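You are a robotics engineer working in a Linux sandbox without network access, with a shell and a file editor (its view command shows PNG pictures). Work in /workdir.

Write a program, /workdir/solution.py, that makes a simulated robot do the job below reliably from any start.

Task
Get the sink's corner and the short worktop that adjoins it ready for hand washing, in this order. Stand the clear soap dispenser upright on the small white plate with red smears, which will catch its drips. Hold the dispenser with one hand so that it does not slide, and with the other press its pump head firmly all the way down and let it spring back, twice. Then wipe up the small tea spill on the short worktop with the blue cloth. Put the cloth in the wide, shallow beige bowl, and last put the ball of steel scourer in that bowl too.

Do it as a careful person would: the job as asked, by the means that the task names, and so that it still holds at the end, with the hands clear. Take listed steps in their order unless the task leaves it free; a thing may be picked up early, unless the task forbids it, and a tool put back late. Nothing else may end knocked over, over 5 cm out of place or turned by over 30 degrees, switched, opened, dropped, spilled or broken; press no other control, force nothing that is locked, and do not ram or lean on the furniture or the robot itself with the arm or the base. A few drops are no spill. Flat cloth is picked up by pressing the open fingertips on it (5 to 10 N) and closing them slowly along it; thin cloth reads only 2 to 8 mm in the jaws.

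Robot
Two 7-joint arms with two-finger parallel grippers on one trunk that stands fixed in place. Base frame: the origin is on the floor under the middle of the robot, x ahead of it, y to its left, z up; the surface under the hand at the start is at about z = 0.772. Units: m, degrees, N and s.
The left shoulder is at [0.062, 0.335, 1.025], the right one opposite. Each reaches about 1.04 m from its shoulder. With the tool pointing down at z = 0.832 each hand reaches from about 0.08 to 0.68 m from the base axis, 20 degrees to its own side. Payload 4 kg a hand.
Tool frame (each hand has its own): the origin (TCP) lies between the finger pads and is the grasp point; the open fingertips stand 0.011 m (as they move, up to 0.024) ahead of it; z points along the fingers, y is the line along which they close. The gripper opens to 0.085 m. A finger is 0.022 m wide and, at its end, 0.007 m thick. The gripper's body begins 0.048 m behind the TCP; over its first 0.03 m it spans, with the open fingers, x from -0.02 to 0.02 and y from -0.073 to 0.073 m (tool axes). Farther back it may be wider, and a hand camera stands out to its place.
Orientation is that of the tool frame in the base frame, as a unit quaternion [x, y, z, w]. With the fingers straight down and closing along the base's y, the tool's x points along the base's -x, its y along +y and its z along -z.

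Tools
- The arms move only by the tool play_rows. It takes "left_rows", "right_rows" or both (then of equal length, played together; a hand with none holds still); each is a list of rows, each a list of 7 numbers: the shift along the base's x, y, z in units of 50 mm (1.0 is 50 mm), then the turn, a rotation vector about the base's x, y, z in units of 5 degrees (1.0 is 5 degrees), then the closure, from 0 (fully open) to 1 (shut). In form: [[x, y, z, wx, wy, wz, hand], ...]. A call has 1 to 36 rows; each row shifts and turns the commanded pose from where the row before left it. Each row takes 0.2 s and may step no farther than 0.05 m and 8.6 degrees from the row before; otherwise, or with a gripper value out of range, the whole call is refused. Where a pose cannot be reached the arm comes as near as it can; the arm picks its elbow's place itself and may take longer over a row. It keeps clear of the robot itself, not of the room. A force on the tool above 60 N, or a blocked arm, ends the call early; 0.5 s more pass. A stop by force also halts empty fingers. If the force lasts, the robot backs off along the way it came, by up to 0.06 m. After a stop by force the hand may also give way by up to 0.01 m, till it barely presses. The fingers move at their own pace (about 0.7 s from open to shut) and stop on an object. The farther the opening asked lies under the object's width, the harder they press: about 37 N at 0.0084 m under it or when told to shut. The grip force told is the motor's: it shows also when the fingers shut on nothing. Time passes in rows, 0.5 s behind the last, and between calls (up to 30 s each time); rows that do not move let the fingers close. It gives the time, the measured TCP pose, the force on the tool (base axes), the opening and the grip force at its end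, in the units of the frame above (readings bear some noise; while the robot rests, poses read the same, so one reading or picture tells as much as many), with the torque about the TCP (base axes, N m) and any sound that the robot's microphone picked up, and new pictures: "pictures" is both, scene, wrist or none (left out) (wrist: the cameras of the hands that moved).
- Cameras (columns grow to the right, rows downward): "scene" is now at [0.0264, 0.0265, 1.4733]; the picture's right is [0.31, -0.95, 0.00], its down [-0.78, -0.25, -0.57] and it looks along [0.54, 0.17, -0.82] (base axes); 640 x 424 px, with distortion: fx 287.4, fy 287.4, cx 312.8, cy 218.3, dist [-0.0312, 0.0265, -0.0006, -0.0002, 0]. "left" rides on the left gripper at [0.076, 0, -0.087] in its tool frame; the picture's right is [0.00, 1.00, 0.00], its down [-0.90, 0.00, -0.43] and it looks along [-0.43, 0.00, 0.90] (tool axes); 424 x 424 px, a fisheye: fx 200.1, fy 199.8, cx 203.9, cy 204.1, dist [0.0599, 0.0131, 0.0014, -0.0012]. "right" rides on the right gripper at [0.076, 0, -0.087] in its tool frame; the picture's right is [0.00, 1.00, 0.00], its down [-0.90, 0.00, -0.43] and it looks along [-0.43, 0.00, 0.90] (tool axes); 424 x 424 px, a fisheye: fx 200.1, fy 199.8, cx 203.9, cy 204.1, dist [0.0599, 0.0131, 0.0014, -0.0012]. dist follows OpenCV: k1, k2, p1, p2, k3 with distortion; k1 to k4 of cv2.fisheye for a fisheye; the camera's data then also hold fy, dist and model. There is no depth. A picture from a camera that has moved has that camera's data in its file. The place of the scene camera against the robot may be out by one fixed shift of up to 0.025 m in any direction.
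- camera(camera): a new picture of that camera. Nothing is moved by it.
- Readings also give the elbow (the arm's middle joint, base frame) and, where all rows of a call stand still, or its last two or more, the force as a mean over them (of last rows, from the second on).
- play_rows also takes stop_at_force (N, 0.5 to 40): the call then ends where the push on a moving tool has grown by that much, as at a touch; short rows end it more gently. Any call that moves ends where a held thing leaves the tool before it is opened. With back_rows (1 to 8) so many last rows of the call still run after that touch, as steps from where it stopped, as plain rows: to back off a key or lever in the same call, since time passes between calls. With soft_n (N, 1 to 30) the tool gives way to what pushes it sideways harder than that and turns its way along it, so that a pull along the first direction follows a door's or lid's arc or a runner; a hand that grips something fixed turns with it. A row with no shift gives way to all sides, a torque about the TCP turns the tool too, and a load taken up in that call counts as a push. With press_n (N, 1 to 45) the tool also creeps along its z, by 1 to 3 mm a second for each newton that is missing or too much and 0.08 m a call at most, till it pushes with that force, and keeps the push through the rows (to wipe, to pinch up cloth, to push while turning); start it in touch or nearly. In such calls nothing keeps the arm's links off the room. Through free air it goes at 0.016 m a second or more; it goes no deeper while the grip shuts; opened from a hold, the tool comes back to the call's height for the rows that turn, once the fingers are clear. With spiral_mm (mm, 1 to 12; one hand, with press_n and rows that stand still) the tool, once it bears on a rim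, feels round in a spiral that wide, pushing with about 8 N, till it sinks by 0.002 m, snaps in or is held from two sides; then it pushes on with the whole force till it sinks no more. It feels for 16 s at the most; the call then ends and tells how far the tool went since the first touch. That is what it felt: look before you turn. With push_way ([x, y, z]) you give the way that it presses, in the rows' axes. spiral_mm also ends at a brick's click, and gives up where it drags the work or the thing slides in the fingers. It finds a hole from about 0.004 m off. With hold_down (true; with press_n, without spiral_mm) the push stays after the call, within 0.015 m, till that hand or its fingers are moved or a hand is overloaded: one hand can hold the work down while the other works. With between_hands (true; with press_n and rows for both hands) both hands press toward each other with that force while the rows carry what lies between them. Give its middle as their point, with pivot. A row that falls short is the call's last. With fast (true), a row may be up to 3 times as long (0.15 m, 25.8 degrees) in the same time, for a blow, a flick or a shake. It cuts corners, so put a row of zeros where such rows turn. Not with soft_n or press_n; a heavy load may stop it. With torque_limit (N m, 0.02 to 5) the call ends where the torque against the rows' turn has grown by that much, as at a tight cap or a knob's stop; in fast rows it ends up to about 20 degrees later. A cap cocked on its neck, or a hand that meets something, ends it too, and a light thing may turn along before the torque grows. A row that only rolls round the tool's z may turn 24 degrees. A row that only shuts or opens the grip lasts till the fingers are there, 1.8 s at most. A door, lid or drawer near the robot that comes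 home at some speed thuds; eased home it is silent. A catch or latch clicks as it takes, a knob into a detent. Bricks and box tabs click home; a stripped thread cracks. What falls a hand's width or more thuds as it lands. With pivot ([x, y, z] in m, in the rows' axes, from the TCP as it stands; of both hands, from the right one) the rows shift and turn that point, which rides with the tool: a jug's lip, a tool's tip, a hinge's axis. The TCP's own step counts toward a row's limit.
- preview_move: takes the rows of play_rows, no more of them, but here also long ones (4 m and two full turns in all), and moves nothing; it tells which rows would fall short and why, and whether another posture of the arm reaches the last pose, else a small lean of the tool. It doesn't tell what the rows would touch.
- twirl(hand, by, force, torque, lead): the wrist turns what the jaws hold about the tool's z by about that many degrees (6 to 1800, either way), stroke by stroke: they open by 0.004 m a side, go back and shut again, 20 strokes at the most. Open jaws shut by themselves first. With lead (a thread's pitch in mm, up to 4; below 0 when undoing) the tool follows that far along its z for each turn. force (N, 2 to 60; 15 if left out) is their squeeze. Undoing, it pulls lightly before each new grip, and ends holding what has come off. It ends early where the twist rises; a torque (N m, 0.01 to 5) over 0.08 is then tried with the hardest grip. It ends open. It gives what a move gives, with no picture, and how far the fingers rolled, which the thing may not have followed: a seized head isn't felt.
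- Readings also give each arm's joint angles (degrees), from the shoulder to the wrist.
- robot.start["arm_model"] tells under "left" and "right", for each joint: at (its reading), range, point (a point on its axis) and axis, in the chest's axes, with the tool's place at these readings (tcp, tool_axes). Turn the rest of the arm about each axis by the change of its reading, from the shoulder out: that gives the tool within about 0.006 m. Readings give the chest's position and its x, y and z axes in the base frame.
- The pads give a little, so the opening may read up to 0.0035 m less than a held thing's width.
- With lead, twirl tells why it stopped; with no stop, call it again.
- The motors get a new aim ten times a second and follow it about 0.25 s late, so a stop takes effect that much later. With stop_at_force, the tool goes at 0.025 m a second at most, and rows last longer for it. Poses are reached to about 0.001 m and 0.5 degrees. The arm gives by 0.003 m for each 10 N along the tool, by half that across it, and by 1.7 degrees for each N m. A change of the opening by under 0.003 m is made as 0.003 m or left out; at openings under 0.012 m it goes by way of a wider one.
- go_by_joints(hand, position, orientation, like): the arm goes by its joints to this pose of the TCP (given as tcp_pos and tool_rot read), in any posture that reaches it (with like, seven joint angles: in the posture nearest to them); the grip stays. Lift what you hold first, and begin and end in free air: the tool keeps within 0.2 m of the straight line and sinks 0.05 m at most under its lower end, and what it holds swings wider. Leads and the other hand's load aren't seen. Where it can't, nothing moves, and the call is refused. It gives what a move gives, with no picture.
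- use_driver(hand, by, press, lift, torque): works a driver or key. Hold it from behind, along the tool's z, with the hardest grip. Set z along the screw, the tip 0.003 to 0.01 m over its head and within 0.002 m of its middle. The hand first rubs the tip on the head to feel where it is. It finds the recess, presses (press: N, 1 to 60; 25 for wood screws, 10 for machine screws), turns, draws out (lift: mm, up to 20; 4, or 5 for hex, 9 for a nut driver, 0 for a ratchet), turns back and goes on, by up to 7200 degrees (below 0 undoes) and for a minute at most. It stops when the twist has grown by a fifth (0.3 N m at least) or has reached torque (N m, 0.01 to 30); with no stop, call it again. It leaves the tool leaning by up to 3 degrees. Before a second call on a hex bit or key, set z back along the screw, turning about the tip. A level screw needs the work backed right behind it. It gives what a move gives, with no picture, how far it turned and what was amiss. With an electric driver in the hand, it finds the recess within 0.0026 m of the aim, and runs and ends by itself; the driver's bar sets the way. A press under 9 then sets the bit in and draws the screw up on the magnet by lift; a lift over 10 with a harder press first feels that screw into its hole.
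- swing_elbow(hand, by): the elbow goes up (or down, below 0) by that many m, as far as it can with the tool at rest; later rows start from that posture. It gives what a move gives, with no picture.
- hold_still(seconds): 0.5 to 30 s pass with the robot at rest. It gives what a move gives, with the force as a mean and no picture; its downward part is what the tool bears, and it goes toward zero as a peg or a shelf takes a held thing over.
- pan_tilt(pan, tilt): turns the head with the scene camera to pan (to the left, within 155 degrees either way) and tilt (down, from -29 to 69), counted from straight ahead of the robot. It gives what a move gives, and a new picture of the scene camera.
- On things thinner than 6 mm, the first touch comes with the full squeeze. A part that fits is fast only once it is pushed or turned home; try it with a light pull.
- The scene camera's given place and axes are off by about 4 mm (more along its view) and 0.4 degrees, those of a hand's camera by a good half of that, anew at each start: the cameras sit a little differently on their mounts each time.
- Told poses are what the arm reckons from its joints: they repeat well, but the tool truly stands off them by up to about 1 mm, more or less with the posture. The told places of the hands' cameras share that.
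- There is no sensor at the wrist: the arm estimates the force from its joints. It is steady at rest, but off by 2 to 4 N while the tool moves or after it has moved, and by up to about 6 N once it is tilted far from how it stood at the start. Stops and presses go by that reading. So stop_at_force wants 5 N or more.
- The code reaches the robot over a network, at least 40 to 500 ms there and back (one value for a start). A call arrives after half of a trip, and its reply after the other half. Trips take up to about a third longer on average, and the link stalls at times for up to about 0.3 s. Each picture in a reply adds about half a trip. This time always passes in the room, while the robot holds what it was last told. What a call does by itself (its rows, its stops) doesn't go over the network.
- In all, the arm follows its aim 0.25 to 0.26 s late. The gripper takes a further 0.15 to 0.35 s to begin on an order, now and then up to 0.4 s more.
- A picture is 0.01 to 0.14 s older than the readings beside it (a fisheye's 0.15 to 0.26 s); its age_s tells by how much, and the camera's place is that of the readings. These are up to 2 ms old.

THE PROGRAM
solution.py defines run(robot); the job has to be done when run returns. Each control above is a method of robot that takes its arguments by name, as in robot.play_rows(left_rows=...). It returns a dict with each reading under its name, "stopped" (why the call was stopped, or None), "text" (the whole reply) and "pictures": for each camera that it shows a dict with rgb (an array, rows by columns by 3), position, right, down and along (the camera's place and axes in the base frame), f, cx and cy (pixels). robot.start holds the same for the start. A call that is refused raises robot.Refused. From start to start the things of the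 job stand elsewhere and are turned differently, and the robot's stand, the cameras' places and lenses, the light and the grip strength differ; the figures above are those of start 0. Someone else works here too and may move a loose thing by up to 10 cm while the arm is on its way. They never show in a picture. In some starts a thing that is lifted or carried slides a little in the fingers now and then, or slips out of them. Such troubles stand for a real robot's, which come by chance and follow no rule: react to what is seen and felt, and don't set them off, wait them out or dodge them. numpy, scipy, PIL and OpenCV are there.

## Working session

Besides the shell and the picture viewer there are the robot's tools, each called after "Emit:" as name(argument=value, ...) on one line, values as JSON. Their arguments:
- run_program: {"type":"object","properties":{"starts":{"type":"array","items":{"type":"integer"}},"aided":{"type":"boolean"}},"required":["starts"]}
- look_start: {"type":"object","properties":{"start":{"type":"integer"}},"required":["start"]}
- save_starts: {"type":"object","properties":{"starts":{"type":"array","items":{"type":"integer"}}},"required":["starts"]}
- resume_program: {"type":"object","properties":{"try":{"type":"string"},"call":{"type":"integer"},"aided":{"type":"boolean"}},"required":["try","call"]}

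Start 0 reads:
t: 0.0
left_tcp_pos: [0.3212, 0.1952, 1.2233]
left_tool_rot: [0.0, 1.0, -0.001, 0.0]
left_contact_force: [0.0, 0.0, 0.0]
left_wrist_torque: [0.0, 0.0, 0.0]
left_width: 0.0851
left_finger_force: 0.1
left_joint angles: [24.0, -1.1, -2.9, 75.0, -0.1, 106.0, 153.1]
left_elbow: [0.055, 0.3381, 1.445]
right_tcp_pos: [0.344, -0.5346, 1.2227]
right_tool_rot: [0.0, 1.0, 0.0, 0.0]
right_contact_force: [0.0, 0.0, 0.0]
right_wrist_torque: [0.0, 0.0, 0.0]
right_width: 0.0851
right_finger_force: 0.0
right_joint angles: [-9.1, 6.6, 32.6, 67.7, -3.8, 106.7, -139.6]
right_elbow: [0.11, -0.3441, 1.442]
chest position: [-0.0002, 0.0, 1.0248]
chest axes: [[1.0, -0.0002, 0.0], [0.0002, 1.0, 0.0], [0.0, 0.0, 1.0]]
head pan, tilt: [17.9, 55.4]
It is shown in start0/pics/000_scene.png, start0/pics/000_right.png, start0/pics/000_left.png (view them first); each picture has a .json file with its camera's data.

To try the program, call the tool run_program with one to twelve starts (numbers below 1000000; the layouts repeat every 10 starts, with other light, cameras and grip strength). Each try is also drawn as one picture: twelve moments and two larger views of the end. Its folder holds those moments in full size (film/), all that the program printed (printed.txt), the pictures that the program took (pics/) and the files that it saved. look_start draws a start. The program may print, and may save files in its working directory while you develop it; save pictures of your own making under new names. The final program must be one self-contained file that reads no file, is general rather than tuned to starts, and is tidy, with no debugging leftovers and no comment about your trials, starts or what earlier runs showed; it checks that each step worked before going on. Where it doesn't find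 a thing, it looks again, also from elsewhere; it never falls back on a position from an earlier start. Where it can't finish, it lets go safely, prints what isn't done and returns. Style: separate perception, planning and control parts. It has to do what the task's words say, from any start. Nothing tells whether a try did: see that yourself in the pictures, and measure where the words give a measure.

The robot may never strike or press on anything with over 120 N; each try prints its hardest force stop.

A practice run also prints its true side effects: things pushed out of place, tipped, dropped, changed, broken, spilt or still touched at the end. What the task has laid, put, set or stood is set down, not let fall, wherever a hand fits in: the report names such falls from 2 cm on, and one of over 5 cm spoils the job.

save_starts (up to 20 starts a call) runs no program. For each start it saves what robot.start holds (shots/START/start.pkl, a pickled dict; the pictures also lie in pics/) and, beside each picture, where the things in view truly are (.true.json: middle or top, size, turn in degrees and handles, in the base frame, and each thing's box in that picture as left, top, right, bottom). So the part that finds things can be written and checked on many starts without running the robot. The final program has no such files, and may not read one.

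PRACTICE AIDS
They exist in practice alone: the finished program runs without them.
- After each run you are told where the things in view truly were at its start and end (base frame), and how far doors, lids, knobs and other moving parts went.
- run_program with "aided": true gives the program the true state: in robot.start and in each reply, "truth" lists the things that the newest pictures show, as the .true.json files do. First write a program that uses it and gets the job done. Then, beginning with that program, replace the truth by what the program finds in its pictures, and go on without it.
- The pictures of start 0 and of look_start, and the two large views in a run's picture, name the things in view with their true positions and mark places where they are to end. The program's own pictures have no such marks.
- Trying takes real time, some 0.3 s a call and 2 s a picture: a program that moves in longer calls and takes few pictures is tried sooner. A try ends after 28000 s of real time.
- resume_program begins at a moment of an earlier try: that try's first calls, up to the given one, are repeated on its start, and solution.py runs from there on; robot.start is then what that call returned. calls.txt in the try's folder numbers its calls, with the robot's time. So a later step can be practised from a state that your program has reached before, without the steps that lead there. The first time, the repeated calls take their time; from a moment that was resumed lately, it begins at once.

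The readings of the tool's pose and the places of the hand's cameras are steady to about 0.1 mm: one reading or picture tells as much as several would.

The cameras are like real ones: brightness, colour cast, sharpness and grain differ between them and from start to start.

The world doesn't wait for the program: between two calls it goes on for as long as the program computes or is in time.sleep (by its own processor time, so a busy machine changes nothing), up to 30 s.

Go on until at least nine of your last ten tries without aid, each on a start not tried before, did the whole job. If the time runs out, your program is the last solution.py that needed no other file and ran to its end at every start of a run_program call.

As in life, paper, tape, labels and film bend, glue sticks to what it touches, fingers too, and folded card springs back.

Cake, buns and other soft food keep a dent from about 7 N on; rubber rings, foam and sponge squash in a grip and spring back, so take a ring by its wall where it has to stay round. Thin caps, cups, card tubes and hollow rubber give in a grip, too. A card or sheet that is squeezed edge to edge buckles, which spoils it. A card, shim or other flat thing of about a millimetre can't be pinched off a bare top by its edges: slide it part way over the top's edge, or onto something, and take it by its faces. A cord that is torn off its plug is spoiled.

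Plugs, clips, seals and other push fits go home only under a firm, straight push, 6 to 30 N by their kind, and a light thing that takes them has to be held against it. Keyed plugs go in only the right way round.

```bash
cd /workdir; ls -laR . | head -50; cat start0/pics/*.json; nproc; free -g; python3 -c "import cv2, numpy, scipy; print(cv2.__version__, numpy.__version__, scipy.__version__)"; pip list 2>/dev/null
```

```text
.:
total 16
drwxr-xr-x  4 agent agent 4096 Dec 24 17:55 .
drwxr-xr-x 22 root  root  4096 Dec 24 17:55 ..
drwxr-xr-x  2 agent agent 4096 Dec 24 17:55 pics
drwxr-xr-x  3 agent agent 4096 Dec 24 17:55 start0

./pics:
total 8
drwxr-xr-x 2 agent agent 4096 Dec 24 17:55 .
drwxr-xr-x 4 agent agent 4096 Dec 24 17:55 ..

./start0:
total 12
drwxr-xr-x 3 agent agent 4096 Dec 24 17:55 .
drwxr-xr-x 4 agent agent 4096 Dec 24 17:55 ..
drwxr-xr-x 2 agent agent 4096 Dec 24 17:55 pics

./start0/pics:
total 956
drwxr-xr-x 2 agent agent   4096 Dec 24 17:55 .
drwxr-xr-x 3 agent agent   4096 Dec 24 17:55 ..
-rw-r--r-- 1 agent agent    270 Jan  1  1970 000_left.json
-rw-r--r-- 1 agent agent 280103 Jan  1  1970 000_left.png
-rw-r--r-- 1 agent agent    270 Jan  1  1970 000_right.json
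-rw-r--r-- 1 agent agent 235649 Jan  1  1970 000_right.png
-rw-r--r-- 1 agent agent    275 Jan  1  1970 000_scene.json
-rw-r--r-- 1 agent agent 435937 Jan  1  1970 000_scene.png
{"position": [0.2445, 0.1949, 1.309], "right": [-0.0004, 1.0, -0.0007], "down": [0.902, 0.0005, 0.4317], "along": [0.4317, -0.0004, -0.902], "f": 200.1, "cx": 203.9, "cy": 204.1, "fy": 199.8, "dist": [0.0599, 0.0131, 0.0014, -0.0012], "model": "fisheye", "age_s": 0.223}{"position": [0.2688, -0.5347, 1.3101], "right": [-0.0017, 1.0, 0.0018], "down": [0.9019, 0.0008, 0.432], "along": [0.432, 0.0024, -0.9019], "f": 200.1, "cx": 203.9, "cy": 204.1, "fy": 199.8, "dist": [0.0599, 0.0131, 0.0014, -0.0012], "model": "fisheye", "age_s": 0.183}{"position": [0.0264, 0.0265, 1.4733], "right": [0.3068, -0.9518, 0.0], "down": [-0.7833, -0.2525, -0.568], "along": [0.5406, 0.1743, -0.823], "f": 287.4, "cx": 312.8, "cy": 218.3, "fy": 287.4, "dist": [-0.0312, 0.0265, -0.0006, -0.0002, 0], "model": "radial", "age_s": 0.12}2
               total        used        free      shared  buff/cache   available
Mem:               3           0           3           0           0           3
Swap:              0           0           0
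4.12.0 2.3.5 1.16.1
```

View /workdir/start0/pics/000_scene.png

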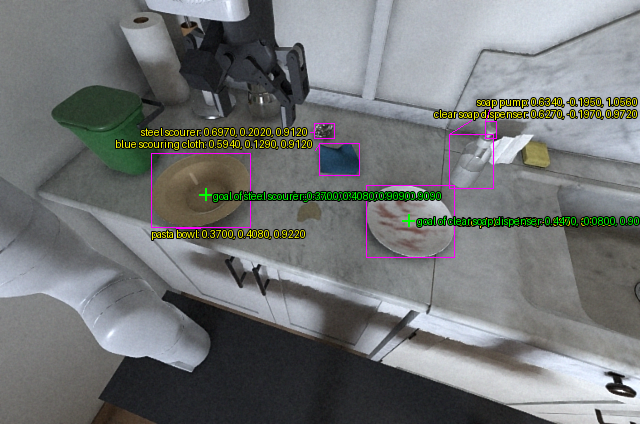

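View /workdir/start0/pics/000_left.png

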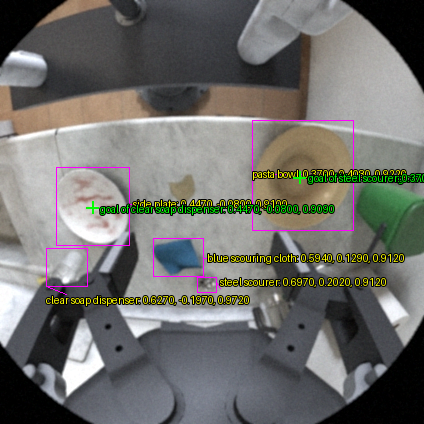

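View /workdir/start0/pics/000_right.png

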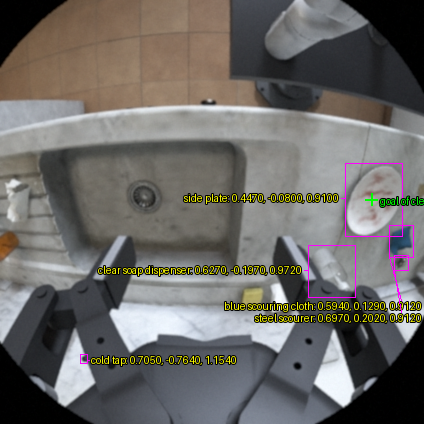

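Emit:
save_starts(starts=[0,1,2,3,4,5,6,7,8,9,10,11,12,13,14,15,16,17,18,19])

```text
shots/0: start.pkl, pics/000_scene.true.json, pics/000_right.true.json, pics/000_left.true.json
shots/1: start.pkl, pics/000_scene.true.json, pics/000_right.true.json, pics/000_left.true.json
shots/2: start.pkl, pics/000_scene.true.json, pics/000_right.true.json, pics/000_left.true.json
shots/3: start.pkl, pics/000_scene.true.json, pics/000_right.true.json, pics/000_left.true.json
shots/4: start.pkl, pics/000_scene.true.json, pics/000_right.true.json, pics/000_left.true.json
shots/5: start.pkl, pics/000_scene.true.json, pics/000_right.true.json, pics/000_left.true.json
shots/6: start.pkl, pics/000_scene.true.json, pics/000_right.true.json, pics/000_left.true.json
shots/7: start.pkl, pics/000_scene.true.json, pics/000_right.true.json, pics/000_left.true.json
shots/8: start.pkl, pics/000_scene.true.json, pics/000_right.true.json, pics/000_left.true.json
shots/9: start.pkl, pics/000_scene.true.json, pics/000_right.true.json, pics/000_left.true.json
shots/10: start.pkl, pics/000_scene.true.json, pics/000_right.true.json, pics/000_left.true.json
shots/11: start.pkl, pics/000_scene.true.json, pics/000_right.true.json, pics/000_left.true.json
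shots/12: start.pkl, pics/000_scene.true.json, pics/000_right.true.json, pics/000_left.true.json
shots/13: start.pkl, pics/000_scene.true.json, pics/000_right.true.json, pics/000_left.true.json
shots/14: start.pkl, pics/000_scene.true.json, pics/000_right.true.json, pics/000_left.true.json
shots/15: start.pkl, pics/000_scene.true.json, pics/000_right.true.json, pics/000_left.true.json
shots/16: start.pkl, pics/000_scene.true.json, pics/000_right.true.json, pics/000_left.true.json
shots/17: start.pkl, pics/000_scene.true.json, pics/000_right.true.json, pics/000_left.true.json
shots/18: start.pkl, pics/000_scene.true.json, pics/000_right.true.json, pics/000_left.true.json
shots/19: start.pkl, pics/000_scene.true.json, pics/000_right.true.json, pics/000_left.true.json
```

```bash
cd /workdir; ls -R shots/0; cat shots/0/pics/000_scene.true.json; echo; cat shots/0/pics/000_right.true.json; echo; python3 -c "
import pickle
s=pickle.load(open('shots/0/start.pkl','rb'))
for k,v in s.items():
    if k=='pictures':
        for c,p in v.items(): print(c,{a:(b if a!='rgb' else b.shape) for a,b in p.items()})
    else: print(k,':',v)
"
```

```text
shots/0:
pics
start.pkl

shots/0/pics:
000_left.json
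000_left.png
000_left.true.json
000_right.json
000_right.png
000_right.true.json
000_scene.json
000_scene.png
000_scene.true.json
{"time_s": 0.0, "things": [{"name": "clear soap dispenser", "centre": [0.627, -0.197, 0.972], "size": [0.064, 0.064, 0.143], "yaw": 77.0, "tilt": 0, "foot_top_z": [0.9, 1.043], "box": [449, 134, 493, 188]}, {"name": "side plate", "centre": [0.447, -0.08, 0.91], "size": [0.2, 0.197, 0.02], "yaw": -90.0, "tilt": 0, "foot_top_z": [0.9, 0.92], "box": [366, 185, 454, 257]}, {"name": "soap pump", "centre": [0.634, -0.195, 1.056], "handles": [[0.627, -0.197, 1.062]], "moves": "slides", "axis": [0.0, 0.0, -1.0], "now": -0.0, "shut_open": [0.0, 0.009], "box": [485, 121, 496, 138]}, {"name": "blue scouring cloth", "centre": [0.594, 0.129, 0.912], "corners": [[0.639, 0.106, 0.931], [0.639, 0.192, 0.901], [0.539, 0.162, 0.901], [0.564, 0.066, 0.912]], "top_z": 0.931, "own_corners": [[0.539, 0.162, 0.901], [0.561, 0.072, 0.901], [0.639, 0.106, 0.931], [0.639, 0.192, 0.901]], "lies_open": 0.94, "box": [319, 143, 359, 175]}, {"name": "pasta bowl", "centre": [0.37, 0.408, 0.922], "size": [0.23, 0.226, 0.045], "yaw": -170.0, "tilt": 0, "foot_top_z": [0.9, 0.945], "box": [151, 153, 250, 227]}, {"name": "steel scourer", "centre": [0.697, 0.202, 0.912], "size": [0.062, 0.05, 0.025], "yaw": -26.0, "tilt": 0, "foot_top_z": [0.9, 0.925], "box": [314, 123, 334, 138]}, {"name": "cold tap", "centre": [0.705, -0.764, 1.154], "handles": [[0.705, -0.764, 1.154]], "moves": "turns", "axis": [-1.0, 0.0, 0.0], "pivot": [0.717, -0.764, 1.154], "now": 0.0, "shut_open": [0.0, 90.0]}]}
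{"time_s": 0.0, "things": [{"name": "clear soap dispenser", "centre": [0.627, -0.197, 0.972], "size": [0.064, 0.064, 0.143], "yaw": 77.0, "tilt": 0, "foot_top_z": [0.9, 1.043], "box": [308, 245, 355, 297]}, {"name": "side plate", "centre": [0.447, -0.08, 0.91], "size": [0.2, 0.197, 0.02], "yaw": -90.0, "tilt": 0, "foot_top_z": [0.9, 0.92], "box": [345, 163, 402, 236]}, {"name": "soap pump", "centre": [0.634, -0.195, 1.056], "handles": [[0.627, -0.197, 1.062]], "moves": "slides", "axis": [0.0, 0.0, -1.0], "now": -0.0, "shut_open": [0.0, 0.009]}, {"name": "blue scouring cloth", "centre": [0.594, 0.129, 0.912], "corners": [[0.639, 0.106, 0.931], [0.639, 0.192, 0.901], [0.539, 0.162, 0.901], [0.564, 0.066, 0.912]], "top_z": 0.931, "own_corners": [[0.539, 0.162, 0.901], [0.561, 0.072, 0.901], [0.639, 0.106, 0.931], [0.639, 0.192, 0.901]], "lies_open": 0.94, "box": [389, 225, 413, 257]}, {"name": "pasta bowl", "centre": [0.37, 0.408, 0.922], "size": [0.23, 0.226, 0.045], "yaw": -170.0, "tilt": 0, "foot_top_z": [0.9, 0.945]}, {"name": "steel scourer", "centre": [0.697, 0.202, 0.912], "size": [0.062, 0.05, 0.025], "yaw": -26.0, "tilt": 0, "foot_top_z": [0.9, 0.925], "box": [394, 255, 408, 270]}, {"name": "cold tap", "centre": [0.705, -0.764, 1.154], "handles": [[0.705, -0.764, 1.154]], "moves": "turns", "axis": [-1.0, 0.0, 0.0], "pivot": [0.717, -0.764, 1.154], "now": 0.0, "shut_open": [0.0, 90.0], "box": [80, 354, 87, 363]}]}
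stopped : None
text : t: 0.0
left_tcp_pos: [0.3212, 0.1952, 1.2233]
left_tool_rot: [0.0, 1.0, -0.001, 0.0]
left_contact_force: [0.0, 0.0, 0.0]
left_wrist_torque: [0.0, 0.0, 0.0]
left_width: 0.0851
left_finger_force: 0.1
left_joint angles: [24.0, -1.1, -2.9, 75.0, -0.1, 106.0, 153.1]
left_elbow: [0.055, 0.3381, 1.445]
right_tcp_pos: [0.344, -0.5346, 1.2227]
right_tool_rot: [0.0, 1.0, 0.0, 0.0]
right_contact_force: [0.0, 0.0, 0.0]
right_wrist_torque: [0.0, 0.0, 0.0]
right_width: 0.0851
right_finger_force: 0.0
right_joint angles: [-9.1, 6.6, 32.6, 67.7, -3.8, 106.7, -139.6]
right_elbow: [0.11, -0.3441, 1.442]
chest position: [-0.0002, 0.0, 1.0248]
chest axes: [[1.0, -0.0002, 0.0], [0.0002, 1.0, 0.0], [0.0, 0.0, 1.0]]
head pan, tilt: [17.9, 55.4]
t : 0.0
left_tcp_pos : [0.3212, 0.1952, 1.2233]
left_tool_rot : [0.0, 1.0, -0.001, 0.0]
left_contact_force : [0.0, 0.0, 0.0]
left_wrist_torque : [0.0, 0.0, 0.0]
left_width : 0.0851
left_finger_force : 0.1
left_joint angles : [24.0, -1.1, -2.9, 75.0, -0.1, 106.0, 153.1]
left_elbow : [0.055, 0.3381, 1.445]
right_tcp_pos : [0.344, -0.5346, 1.2227]
right_tool_rot : [0.0, 1.0, 0.0, 0.0]
right_contact_force : [0.0, 0.0, 0.0]
right_wrist_torque : [0.0, 0.0, 0.0]
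right_width : 0.0851
right_finger_force : 0.0
right_joint angles : [-9.1, 6.6, 32.6, 67.7, -3.8, 106.7, -139.6]
right_elbow : [0.11, -0.3441, 1.442]
chest position : [-0.0002, 0.0, 1.0248]
chest axes : [[1.0, -0.0002, 0.0], [0.0002, 1.0, 0.0], [0.0, 0.0, 1.0]]
head pan, tilt : [17.9, 55.4]
scene {'position': array([0.0264, 0.0265, 1.4733]), 'right': array([ 0.3068, -0.9518,  0.    ]), 'down': array([-0.7833, -0.2525, -0.568 ]), 'along': array([ 0.5406,  0.1743, -0.823 ]), 'f': 287.4, 'cx': 312.8, 'cy': 218.3, 'fy': 287.4, 'dist': array([-0.0312,  0.0265, -0.0006, -0.0002,  0.    ]), 'model': 'radial', 'age_s': 0.12, 'rgb': (424, 640, 3)}
right {'position': array([ 0.2688, -0.5347,  1.3101]), 'right': array([-0.0017,  1.    ,  0.0018]), 'down': array([9.019e-01, 8.000e-04, 4.320e-01]), 'along': array([ 0.432 ,  0.0024, -0.9019]), 'f': 200.1, 'cx': 203.9, 'cy': 204.1, 'fy': 199.8, 'dist': array([ 0.0599,  0.0131,  0.0014, -0.0012]), 'model': 'fisheye', 'age_s': 0.183, 'rgb': (424, 424, 3)}
left {'position': array([0.2445, 0.1949, 1.309 ]), 'right': array([-4.e-04,  1.e+00, -7.e-04]), 'down': array([9.020e-01, 5.000e-04, 4.317e-01]), 'along': array([ 4.317e-01, -4.000e-04, -9.020e-01]), 'f': 200.1, 'cx': 203.9, 'cy': 204.1, 'fy': 199.8, 'dist': array([ 0.0599,  0.0131,  0.0014, -0.0012]), 'model': 'fisheye', 'age_s': 0.223, 'rgb': (424, 424, 3)}
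arm_model : {'left': {'at': [24.03, -1.08, -2.89, 74.97, -0.13, 106.03, 153.07], 'range': [[-175.0, 175.0], [-126.0, 126.0], [-175.0, 175.0], [2.0, 145.0], [-175.0, 175.0], [-117.0, 117.0], [-175.0, 175.0]], 'point': [[0.06, 0.33, -0.1284], [0.0622, 0.3349, 0.0], [0.0612, 0.3423, 0.2103], [0.0547, 0.3383, 0.4207], [0.2303, 0.2419, 0.4785], [0.321, 0.1956, 0.5079], [0.321, 0.1952, 0.3404]], 'axis': [[0.0, 0.0, -1.0], [0.4072, 0.9134, 0.0], [-0.0171, 0.0076, 0.9998], [0.4526, 0.8917, 0.0009], [0.8566, -0.4351, 0.2773], [0.4532, 0.8914, -0.0013], [0.0005, -0.0017, -1.0]], 'slides': [False, False, False, False, False, False, False], 'tcp': [0.3211, 0.195, 0.1984], 'tool_axes': [[-1.0, 0.0003, -0.0005], [0.0003, 1.0, -0.0017], [0.0005, -0.0017, -1.0]]}, 'right': {'at': [-9.06, 6.62, 32.57, 67.7, -3.76, 106.67, -139.58], 'range': [[-175.0, 175.0], [-126.0, 126.0], [-175.0, 175.0], [2.0, 145.0], [-175.0, 175.0], [-117.0, 117.0], [-175.0, 175.0]], 'point': [[0.06, -0.33, -0.1284], [0.0592, -0.3353, 0.0], [0.0821, -0.3454, 0.209], [0.1103, -0.3445, 0.4176], [0.2666, -0.4691, 0.477], [0.344, -0.5347, 0.5074], [0.3442, -0.5345, 0.3399]], 'axis': [[0.0, 0.0, 1.0], [0.1575, 0.9875, 0.0], [-0.1138, 0.0182, -0.9933], [0.6607, 0.748, -0.0621], [-0.7296, 0.6207, -0.287], [0.6478, 0.7618, 0.0007], [-0.0007, -0.0004, 1.0]], 'slides': [False, False, False, False, False, False, False], 'tcp': [0.3443, -0.5344, 0.1979], 'tool_axes': [[-1.0, -0.0008, -0.0007], [-0.0008, 1.0, 0.0004], [0.0007, 0.0004, -1.0]]}}
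```

```bash
cd /workdir; mkdir -p tools view; cat > tools/summ.py <<'E'
import json,pickle,sys,glob
for i in range(20):
    th={}
    for c in ('scene','left','right'):
        for t in json.load(open(f'shots/{i}/pics/000_{c}.true.json'))['things']: th[t['name']]=t
    s=pickle.load(open(f'shots/{i}/start.pkl','rb'))
    print('---',i, s['left_tcp_pos'],s['right_tcp_pos'],s['head pan, tilt'],s['chest position'])
    for n in sorted(th):
        t=th[n]
        print('   ',n,t['centre'],t.get('size'),t.get('yaw'),t.get('foot_top_z'),t.get('handles',''),t.get('top_z',''),t.get('lies_open',''), t.get('own_corners',''))
E
python3 tools/summ.py | head -170
python3 -c "
from PIL import Image
for k,c in enumerate(['scene']):
  for b in range(2):
    im=Image.new('RGB',(1280,424*3))
    for j in range(5):
        im.paste(Image.open(f'shots/{b*5+j}/pics/000_scene.png'),((j%2)*640,(j//2)*424))
    im.save(f'view/sc{b}.png')
"
```

```text
--- 0 [0.3212, 0.1952, 1.2233] [0.344, -0.5346, 1.2227] [17.9, 55.4] [-0.0002, 0.0, 1.0248]
    blue scouring cloth [0.594, 0.129, 0.912] None None None  0.931 0.94 [[0.539, 0.162, 0.901], [0.561, 0.072, 0.901], [0.639, 0.106, 0.931], [0.639, 0.192, 0.901]]
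    clear soap dispenser [0.627, -0.197, 0.972] [0.064, 0.064, 0.143] 77.0 [0.9, 1.043]    
    cold tap [0.705, -0.764, 1.154] None None None [[0.705, -0.764, 1.154]]   
    pasta bowl [0.37, 0.408, 0.922] [0.23, 0.226, 0.045] -170.0 [0.9, 0.945]    
    side plate [0.447, -0.08, 0.91] [0.2, 0.197, 0.02] -90.0 [0.9, 0.92]    
    soap pump [0.634, -0.195, 1.056] None None None [[0.627, -0.197, 1.062]]   
    steel scourer [0.697, 0.202, 0.912] [0.062, 0.05, 0.025] -26.0 [0.9, 0.925]    
--- 1 [0.306, 0.2191, 1.2227] [0.3628, -0.0994, 1.2226] [17.2, 49.9] [0.0, 0.0, 1.0249]
    blue scouring cloth [0.594, 0.179, 0.912] None None None  0.931 0.94 [[0.539, 0.212, 0.901], [0.561, 0.122, 0.901], [0.639, 0.156, 0.931], [0.639, 0.242, 0.901]]
    clear soap dispenser [0.511, -0.206, 0.972] [0.064, 0.064, 0.143] 128.0 [0.9, 1.043]    
    pasta bowl [0.336, 0.471, 0.922] [0.23, 0.226, 0.045] 180.0 [0.9, 0.945]    
    side plate [0.447, -0.03, 0.91] [0.2, 0.197, 0.02] -90.0 [0.9, 0.92]    
    soap pump [0.514, -0.199, 1.056] None None None [[0.511, -0.206, 1.062]]   
    steel scourer [0.735, 0.08, 0.912] [0.062, 0.05, 0.025] -45.0 [0.9, 0.925]    
--- 2 [0.3462, 0.1472, 1.223] [0.3268, -0.5564, 1.2225] [20.4, 56.2] [0.0, -0.0, 1.0249]
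    blue scouring cloth [0.594, 0.129, 0.912] None None None  0.931 0.94 [[0.539, 0.162, 0.901], [0.561, 0.072, 0.901], [0.639, 0.106, 0.931], [0.639, 0.192, 0.901]]
    clear soap dispenser [0.658, -0.276, 0.972] [0.064, 0.064, 0.143] 113.0 [0.9, 1.043]    
    cold tap [0.705, -0.764, 1.154] None None None [[0.705, -0.764, 1.154]]   
    pasta bowl [0.374, 0.413, 0.922] [0.23, 0.226, 0.045] -46.0 [0.9, 0.945]    
    side plate [0.447, -0.08, 0.91] [0.2, 0.197, 0.02] -90.0 [0.9, 0.92]    
    soap pump [0.663, -0.27, 1.056] None None None [[0.658, -0.276, 1.062]]   
    steel scourer [0.775, 0.059, 0.912] [0.062, 0.05, 0.025] -130.0 [0.9, 0.925]    
--- 3 [0.3286, 0.1832, 1.2458] [0.337, -0.1676, 1.223] [8.1, 46.0] [0.0, -0.0001, 1.0249]
    blue scouring cloth [0.544, 0.129, 0.912] None None None  0.931 0.94 [[0.489, 0.162, 0.901], [0.511, 0.072, 0.901], [0.589, 0.106, 0.931], [0.589, 0.192, 0.901]]
    clear soap dispenser [0.529, -0.293, 0.972] [0.064, 0.064, 0.143] -172.0 [0.9, 1.043]    
    pasta bowl [0.409, 0.386, 0.922] [0.23, 0.226, 0.045] 111.0 [0.9, 0.945]    
    side plate [0.397, -0.08, 0.91] [0.2, 0.197, 0.02] -90.0 [0.9, 0.92]    
    soap pump [0.525, -0.287, 1.056] None None None [[0.529, -0.293, 1.062]]   
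    steel scourer [0.731, 0.018, 0.912] [0.062, 0.05, 0.025] -82.0 [0.9, 0.925]    
--- 4 [0.3177, 0.2019, 1.2228] [0.3543, -0.1283, 1.2222] [13.6, 52.0] [0.0, 0.0, 1.0247]
    blue scouring cloth [0.594, 0.129, 0.912] None None None  0.931 0.94 [[0.539, 0.162, 0.901], [0.561, 0.072, 0.901], [0.639, 0.106, 0.931], [0.639, 0.192, 0.901]]
    clear soap dispenser [0.538, -0.257, 0.972] [0.064, 0.064, 0.143] -12.0 [0.9, 1.043]    
    pasta bowl [0.381, 0.406, 0.922] [0.23, 0.226, 0.045] -33.0 [0.9, 0.945]    
    side plate [0.447, -0.08, 0.91] [0.2, 0.197, 0.02] -90.0 [0.9, 0.92]    
    soap pump [0.54, -0.265, 1.056] None None None [[0.538, -0.257, 1.062]]   
    steel scourer [0.752, 0.07, 0.912] [0.062, 0.05, 0.025] 139.0 [0.9, 0.925]    
--- 5 [0.3608, 0.1078, 1.2228] [0.3493, -0.1395, 1.2229] [5.7, 53.9] [0.0001, -0.0, 1.0247]
    blue scouring cloth [0.594, 0.079, 0.912] None None None  0.931 0.94 [[0.539, 0.112, 0.901], [0.561, 0.022, 0.901], [0.639, 0.056, 0.931], [0.639, 0.142, 0.901]]
    clear soap dispenser [0.639, -0.245, 0.972] [0.064, 0.064, 0.143] 150.0 [0.9, 1.043]    
    pasta bowl [0.353, 0.32, 0.922] [0.23, 0.226, 0.045] 176.0 [0.9, 0.945]    
    side plate [0.447, -0.13, 0.91] [0.2, 0.197, 0.02] -90.0 [0.9, 0.92]    
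    soap pump [0.64, -0.237, 1.056] None None None [[0.639, -0.245, 1.062]]   
    steel scourer [0.685, -0.041, 0.912] [0.062, 0.05, 0.025] -109.0 [0.9, 0.925]    
--- 6 [0.3341, 0.1725, 1.2226] [0.3647, -0.0912, 1.2227] [13.0, 49.9] [0.0002, 0.0002, 1.0249]
    blue scouring cloth [0.594, 0.179, 0.912] None None None  0.931 0.94 [[0.539, 0.212, 0.901], [0.561, 0.122, 0.901], [0.639, 0.156, 0.931], [0.639, 0.242, 0.901]]
    clear soap dispenser [0.428, -0.216, 0.972] [0.064, 0.064, 0.143] -81.0 [0.9, 1.043]    
    pasta bowl [0.351, 0.397, 0.922] [0.23, 0.226, 0.045] -14.0 [0.9, 0.945]    
    side plate [0.447, -0.03, 0.91] [0.2, 0.197, 0.02] -90.0 [0.9, 0.92]    
    soap pump [0.422, -0.221, 1.056] None None None [[0.428, -0.216, 1.062]]   
    steel scourer [0.705, 0.065, 0.912] [0.062, 0.05, 0.025] 34.0 [0.9, 0.925]    
--- 7 [0.3164, 0.204, 1.2227] [0.3601, -0.1084, 1.2228] [20.0, 58.0] [0.0001, -0.0002, 1.0248]
    blue scouring cloth [0.594, 0.179, 0.912] None None None  0.931 0.94 [[0.539, 0.212, 0.901], [0.561, 0.122, 0.901], [0.639, 0.156, 0.931], [0.639, 0.242, 0.901]]
    clear soap dispenser [0.524, -0.19, 0.972] [0.064, 0.064, 0.143] -105.0 [0.9, 1.043]    
    pasta bowl [0.376, 0.433, 0.922] [0.23, 0.226, 0.045] -127.0 [0.9, 0.945]    
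    side plate [0.447, -0.03, 0.91] [0.2, 0.197, 0.02] -90.0 [0.9, 0.92]    
    soap pump [0.516, -0.192, 1.056] None None None [[0.524, -0.19, 1.062]]   
    steel scourer [0.741, 0.174, 0.912] [0.062, 0.05, 0.025] 169.0 [0.9, 0.925]    
--- 8 [0.3377, 0.1651, 1.2226] [0.3639, -0.0953, 1.2537] [18.9, 58.6] [-0.0, 0.0, 1.0248]
    blue scouring cloth [0.594, 0.179, 0.912] None None None  0.931 0.94 [[0.539, 0.212, 0.901], [0.561, 0.122, 0.901], [0.639, 0.156, 0.931], [0.639, 0.242, 0.901]]
    clear soap dispenser [0.498, -0.193, 0.972] [0.064, 0.064, 0.143] -25.0 [0.9, 1.043]    
    pasta bowl [0.371, 0.422, 0.922] [0.23, 0.226, 0.045] -175.0 [0.9, 0.945]    
    side plate [0.447, -0.03, 0.91] [0.2, 0.197, 0.02] -90.0 [0.9, 0.92]    
    soap pump [0.498, -0.201, 1.056] None None None [[0.498, -0.193, 1.062]]   
    steel scourer [0.774, 0.016, 0.912] [0.062, 0.05, 0.025] 96.0 [0.9, 0.925]    
--- 9 [0.3202, 0.197, 1.2226] [0.3298, -0.5527, 1.2228] [4.8, 52.9] [-0.0001, 0.0001, 1.0246]
    blue scouring cloth [0.594, 0.129, 0.912] None None None  0.931 0.94 [[0.539, 0.162, 0.901], [0.561, 0.072, 0.901], [0.639, 0.106, 0.931], [0.639, 0.192, 0.901]]
    clear soap dispenser [0.586, -0.261, 0.972] [0.064, 0.064, 0.143] -162.0 [0.9, 1.043]    
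    cold tap [0.705, -0.764, 1.154] None None None [[0.705, -0.764, 1.154]]   
    hot tap [0.705, -0.623, 1.15] None None None [[0.705, -0.623, 1.15]]   
    pasta bowl [0.398, 0.391, 0.922] [0.23, 0.226, 0.045] -5.0 [0.9, 0.945]    
    side plate [0.447, -0.08, 0.91] [0.2, 0.197, 0.02] -90.0 [0.9, 0.92]    
    soap pump [0.581, -0.256, 1.056] None None None [[0.586, -0.261, 1.062]]   
    steel scourer [0.773, 0.112, 0.912] [0.062, 0.05, 0.025] 121.0 [0.9, 0.925]    
--- 10 [0.3113, 0.2104, 1.2462] [0.3443, -0.5344, 1.2221] [21.5, 58.1] [-0.0001, -0.0002, 1.0247]
    blue scouring cloth [0.594, 0.129, 0.912] None None None  0.931 0.94 [[0.539, 0.162, 0.901], [0.561, 0.072, 0.901], [0.639, 0.106, 0.931], [0.639, 0.192, 0.901]]
    clear soap dispenser [0.627, -0.197, 0.972] [0.064, 0.064, 0.143] 77.0 [0.9, 1.043]    
    cold tap [0.705, -0.764, 1.154] None None None [[0.705, -0.764, 1.154]]   
    hot tap [0.705, -0.623, 1.15] None None None [[0.705, -0.623, 1.15]]   
    pasta bowl [0.37, 0.408, 0.922] [0.23, 0.226, 0.045] -170.0 [0.9, 0.945]    
    side plate [0.447, -0.08, 0.91] [0.2, 0.197, 0.02] -90.0 [0.9, 0.92]    
    soap pump [0.634, -0.195, 1.056] None None None [[0.627, -0.197, 1.062]]   
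    steel scourer [0.697, 0.202, 0.912] [0.062, 0.05, 0.025] -26.0 [0.9, 0.925]    
--- 11 [0.3286, 0.183, 1.2229] [0.3697, -0.069, 1.2231] [14.5, 43.5] [0.0, -0.0002, 1.0249]
    blue scouring cloth [0.594, 0.179, 0.912] None None None  0.931 0.94 [[0.539, 0.212, 0.901], [0.561, 0.122, 0.901], [0.639, 0.156, 0.931], [0.639, 0.242, 0.901]]
    clear soap dispenser [0.511, -0.206, 0.972] [0.064, 0.064, 0.143] 128.0 [0.9, 1.043]    
    pasta bowl [0.336, 0.471, 0.922] [0.23, 0.226, 0.045] 180.0 [0.9, 0.945]    
    side plate [0.447, -0.03, 0.91] [0.2, 0.197, 0.02] -90.0 [0.9, 0.92]    
    soap pump [0.514, -0.199, 1.056] None None None [[0.511, -0.206, 1.062]]   
    steel scourer [0.735, 0.08, 0.912] [0.062, 0.05, 0.025] -45.0 [0.9, 0.925]    
--- 12 [0.3372, 0.1662, 1.2234] [0.3264, -0.5562, 1.2231] [15.9, 51.3] [0.0003, 0.0001, 1.0249]
    blue scouring cloth [0.594, 0.129, 0.912] None None None  0.931 0.94 [[0.539, 0.162, 0.901], [0.561, 0.072, 0.901], [0.639, 0.106, 0.931], [0.639, 0.192, 0.901]]
    clear soap dispenser [0.658, -0.276, 0.972] [0.064, 0.064, 0.143] 113.0 [0.9, 1.043]    
    cold tap [0.705, -0.764, 1.154] None None None [[0.705, -0.764, 1.154]]   
    pasta bowl [0.374, 0.413, 0.922] [0.23, 0.226, 0.045] -46.0 [0.9, 0.945]    
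    side plate [0.447, -0.08, 0.91] [0.2, 0.197, 0.02] -90.0 [0.9, 0.92]    
    soap pump [0.663, -0.27, 1.056] None None None [[0.658, -0.276, 1.062]]   
    steel scourer [0.775, 0.059, 0.912] [0.062, 0.05, 0.025] -130.0 [0.9, 0.925]    
--- 13 [0.3464, 0.1467, 1.2225] [0.3555, -0.1251, 1.2225] [9.7, 48.8] [-0.0, 0.0, 1.0247]
    blue scouring cloth [0.544, 0.129, 0.912] None None None  0.931 0.94 [[0.489, 0.162, 0.901], [0.511, 0.072, 0.901], [0.589, 0.106, 0.931], [0.589, 0.192, 0.901]]
    clear soap dispenser [0.529, -0.293, 0.972] [0.064, 0.064, 0.143] -172.0 [0.9, 1.043]    
    pasta bowl [0.409, 0.386, 0.922] [0.23, 0.226, 0.045] 111.0 [0.9, 0.945]    
    side plate [0.397, -0.08, 0.91] [0.2, 0.197, 0.02] -90.0 [0.9, 0.92]    
    soap pump [0.525, -0.287, 1.056] None None None [[0.529, -0.293, 1.062]]   
    steel scourer [0.731, 0.018, 0.912] [0.062, 0.05, 0.025] -82.0 [0.9, 0.925]    
--- 14 [0.3276, 0.1854, 1.2228] [0.3555, -0.1233, 1.2228] [10.7, 44.7] [0.0, 0.0, 1.0249]
    blue scouring cloth [0.594, 0.129, 0.912] None None None  0.931 0.94 [[0.539, 0.162, 0.901], [0.561, 0.072, 0.901], [0.639, 0.106, 0.931], [0.639, 0.192, 0.901]]
    clear soap dispenser [0.538, -0.257, 0.972] [0.064, 0.064, 0.143] -12.0 [0.9, 1.043]    
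    pasta bowl [0.381, 0.406, 0.922] [0.23, 0.226, 0.045] -33.0 [0.9, 0.945]    
    side plate [0.447, -0.08, 0.91] [0.2, 0.197, 0.02] -90.0 [0.9, 0.92]    
    soap pump [0.54, -0.265, 1.056] None None None [[0.538, -0.257, 1.062]]   
    steel scourer [0.752, 0.07, 0.912] [0.062, 0.05, 0.025] 139.0 [0.9, 0.925]    
--- 15 [0.3579, 0.1157, 1.2228] [0.3102, -0.5742, 1.2229] [13.0, 57.8] [0.0, 0.0, 1.025]
    blue scouring cloth [0.594, 0.079, 0.912] None None None  0.931 0.94 [[0.539, 0.112, 0.901], [0.561, 0.022, 0.901], [0.639, 0.056, 0.931], [0.639, 0.142, 0.901]]
    clear soap dispenser [0.639, -0.245, 0.972] [0.064, 0.064, 0.143] 150.0 [0.9, 1.043]    
    pasta bowl [0.353, 0.32, 0.922] [0.23, 0.226, 0.045] 176.0 [0.9, 0.945]    
    side plate [0.447, -0.13, 0.91] [0.2, 0.197, 0.02] -90.0 [0.9, 0.92]    
    soap pump [0.64, -0.237, 1.056] None None None [[0.639, -0.245, 1.062]]   
    steel scourer [0.685, -0.041, 0.912] [0.062, 0.05, 0.025] -109.0 [0.9, 0.925]    
--- 16 [0.3354, 0.1704, 1.2226] [0.3567, -0.1184, 1.2231] [14.3, 59.2] [-0.0, 0.0001, 1.0249]
    blue scouring cloth [0.594, 0.179, 0.912] None None None  0.931 0.94 [[0.539, 0.212, 0.901], [0.561, 0.122, 0.901], [0.639, 0.156, 0.931], [0.639, 0.242, 0.901]]
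    clear soap dispenser [0.428, -0.216, 0.972] [0.064, 0.064, 0.143] -81.0 [0.9, 1.043]    
    pasta bowl [0.351, 0.397, 0.922] [0.23, 0.226, 0.045] -14.0 [0.9, 0.945]    
    side plate [0.447, -0.03, 0.91] [0.2, 0.197, 0.02] -90.0 [0.9, 0.92]    
    soap pump [0.422, -0.221, 1.056] None None None [[0.428, -0.216, 1.062]]   
    steel scourer [0.705, 0.065, 0.912] [0.062, 0.05, 0.025] 34.0 [0.9, 0.925]    
--- 17 [0.2954, 0.2336, 1.2224] [0.3736, -0.0467, 1.223] [18.4, 50.8] [-0.0, -0.0, 1.0248]
    blue scouring cloth [0.594, 0.179, 0.912] None None None  0.931 0.94 [[0.539, 0.212, 0.901], [0.561, 0.122, 0.901], [0.639, 0.156, 0.931], [0.639, 0.242, 0.901]]
    clear soap dispenser [0.524, -0.19, 0.972] [0.064, 0.064, 0.143] -105.0 [0.9, 1.043]    
    pasta bowl [0.376, 0.433, 0.922] [0.23, 0.226, 0.045] -127.0 [0.9, 0.945]    
    side plate [0.447, -0.03, 0.91] [0.2, 0.197, 0.02] -90.0 [0.9, 0.92]    
    soap pump [0.516, -0.192, 1.056] None None None [[0.524, -0.19, 1.062]]   
    steel scourer [0.741, 0.174, 0.912] [0.062, 0.05, 0.025] 169.0 [0.9, 0.925]    
--- 18 [0.315, 0.2062, 1.2551] [0.358, -0.1152, 1.2228] [15.0, 43.3] [-0.0001, 0.0002, 1.0249]
    blue scouring cloth [0.594, 0.179, 0.912] None None None  0.931 0.94 [[0.539, 0.212, 0.901], [0.561, 0.122, 0.901], [0.639, 0.156, 0.931], [0.639, 0.242, 0.901]]
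    clear soap dispenser [0.498, -0.193, 0.972] [0.064, 0.064, 0.143] -25.0 [0.9, 1.043]    
    pasta bowl [0.371, 0.422, 0.922] [0.23, 0.226, 0.045] -175.0 [0.9, 0.945]    
    side plate [0.447, -0.03, 0.91] [0.2, 0.197, 0.02] -90.0 [0.9, 0.92]    
    soap pump [0.498, -0.201, 1.056] None None None [[0.498, -0.193, 1.062]]   
    steel scourer [0.774, 0.016, 0.912] [0.062, 0.05, 0.025] 96.0 [0.9, 0.925]    
--- 19 [0.3262, 0.189, 1.2597] [0.3442, -0.1512, 1.2228] [17.0, 54.4] [-0.0, -0.0001, 1.0247]
    blue scouring cloth [0.594, 0.129, 0.912] None None None  0.931 0.94 [[0.539, 0.162, 0.901], [0.561, 0.072, 0.901], [0.639, 0.106, 0.931], [0.639, 0.192, 0.901]]
    clear soap dispenser [0.586, -0.261, 0.972] [0.064, 0.064, 0.143] -162.0 [0.9, 1.043]    
    pasta bowl [0.398, 0.391, 0.922] [0.23, 0.226, 0.045] -5.0 [0.9, 0.945]    
    side plate [0.447, -0.08, 0.91] [0.2, 0.197, 0.02] -90.0 [0.9, 0.92]    
    soap pump [0.581, -0.256, 1.056] None None None [[0.586, -0.261, 1.062]]   
    steel scourer [0.773, 0.112, 0.912] [0.062, 0.05, 0.025] 121.0 [0.9, 0.925]    
```

View /workdir/view/sc0.png

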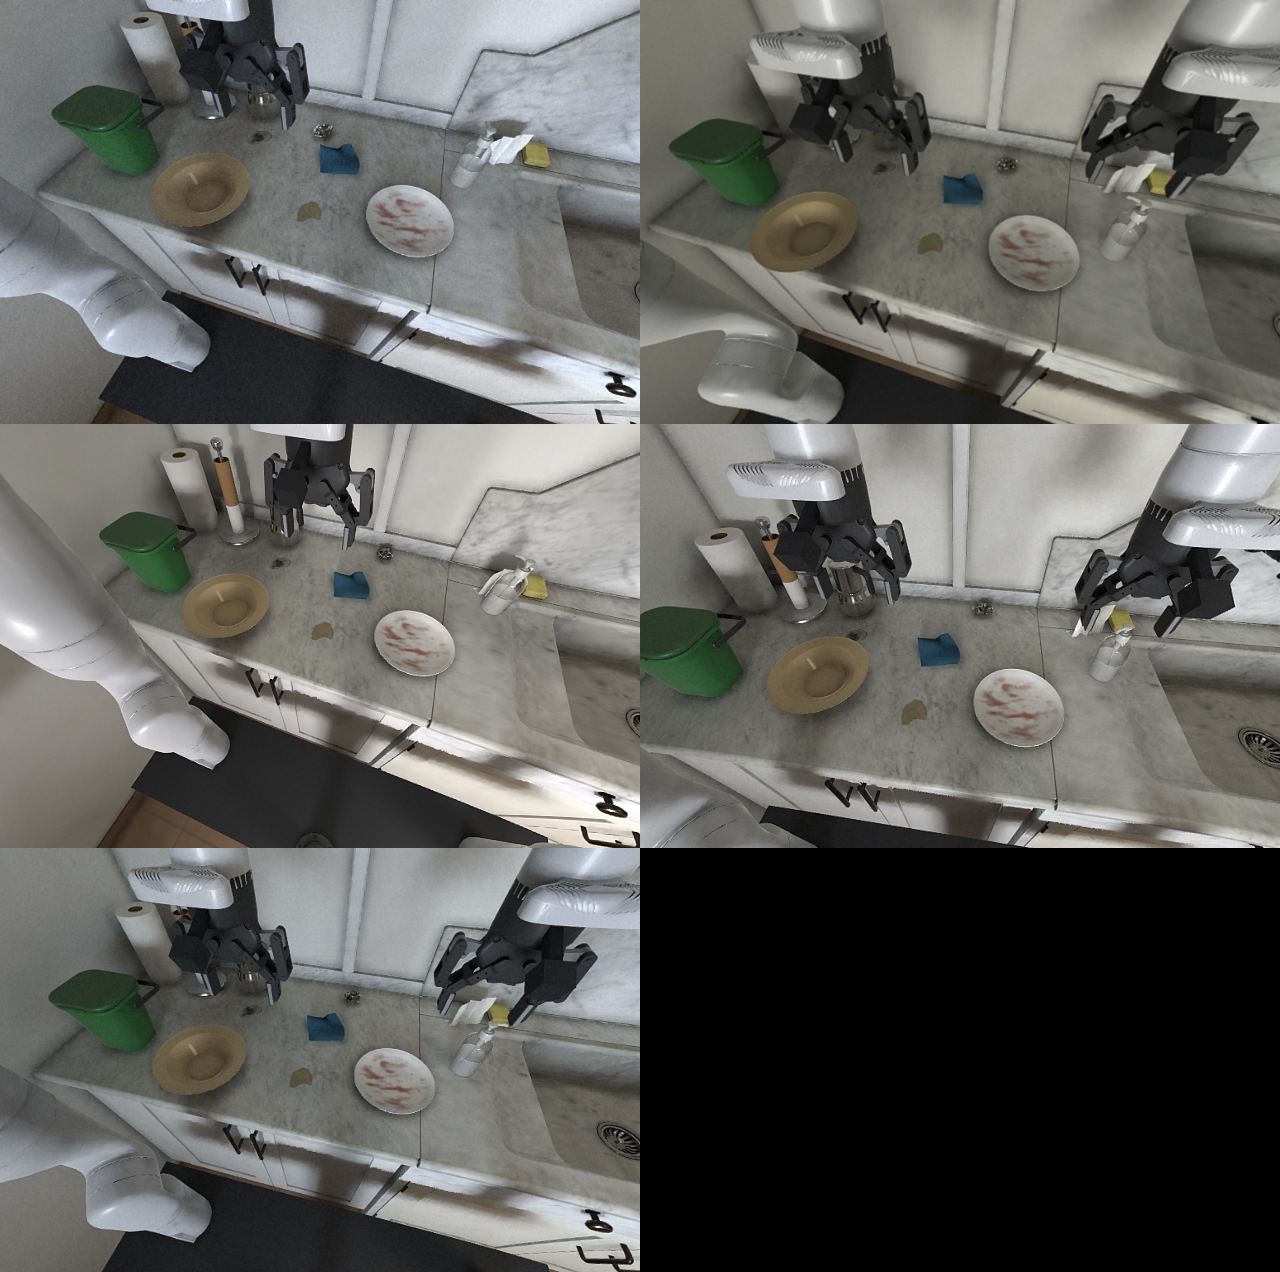

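View /workdir/view/sc1.png

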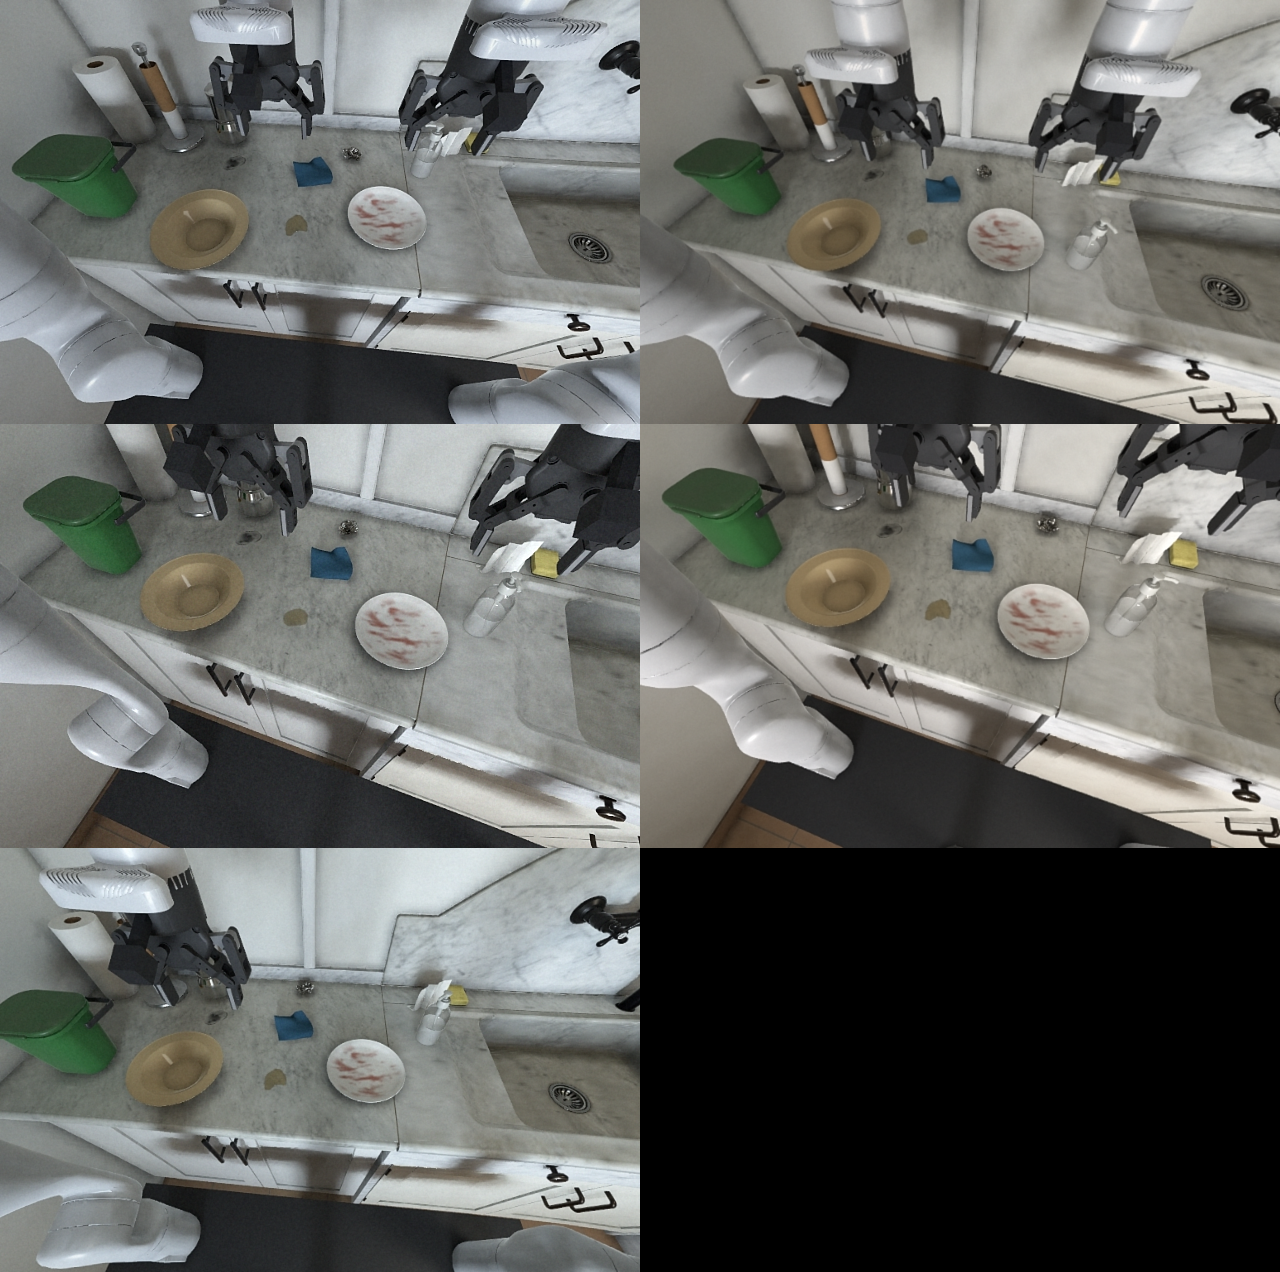

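```bash
cd /workdir; cat > tools/crop.py <<'E'
import json,sys
from PIL import Image
name=sys.argv[1]; cam=sys.argv[2]; out=sys.argv[3]; R=int(sys.argv[4]); 
im=Image.new('RGB',(5*300,4*300))
for i in range(20):
    th={t['name']:t for t in json.load(open(f'shots/{i}/pics/000_{cam}.true.json'))['things']}
    if name not in th or 'box' not in th[name]: continue
    b=th[name]['box']; cx=(b[0]+b[2])//2; cy=(b[1]+b[3])//2
    p=Image.open(f'shots/{i}/pics/000_{cam}.png').crop((cx-R,cy-R,cx+R,cy+R)).resize((300,300),Image.BICUBIC)
    im.paste(p,((i%5)*300,(i//5)*300))
im.save(out)
E
python3 tools/crop.py "clear soap dispenser" scene view/d.png 48;python3 tools/crop.py "clear soap dispenser" right view/d2.png 48; python3 tools/crop.py "blue scouring cloth" left view/c.png 90
```

```text
(no output)
```

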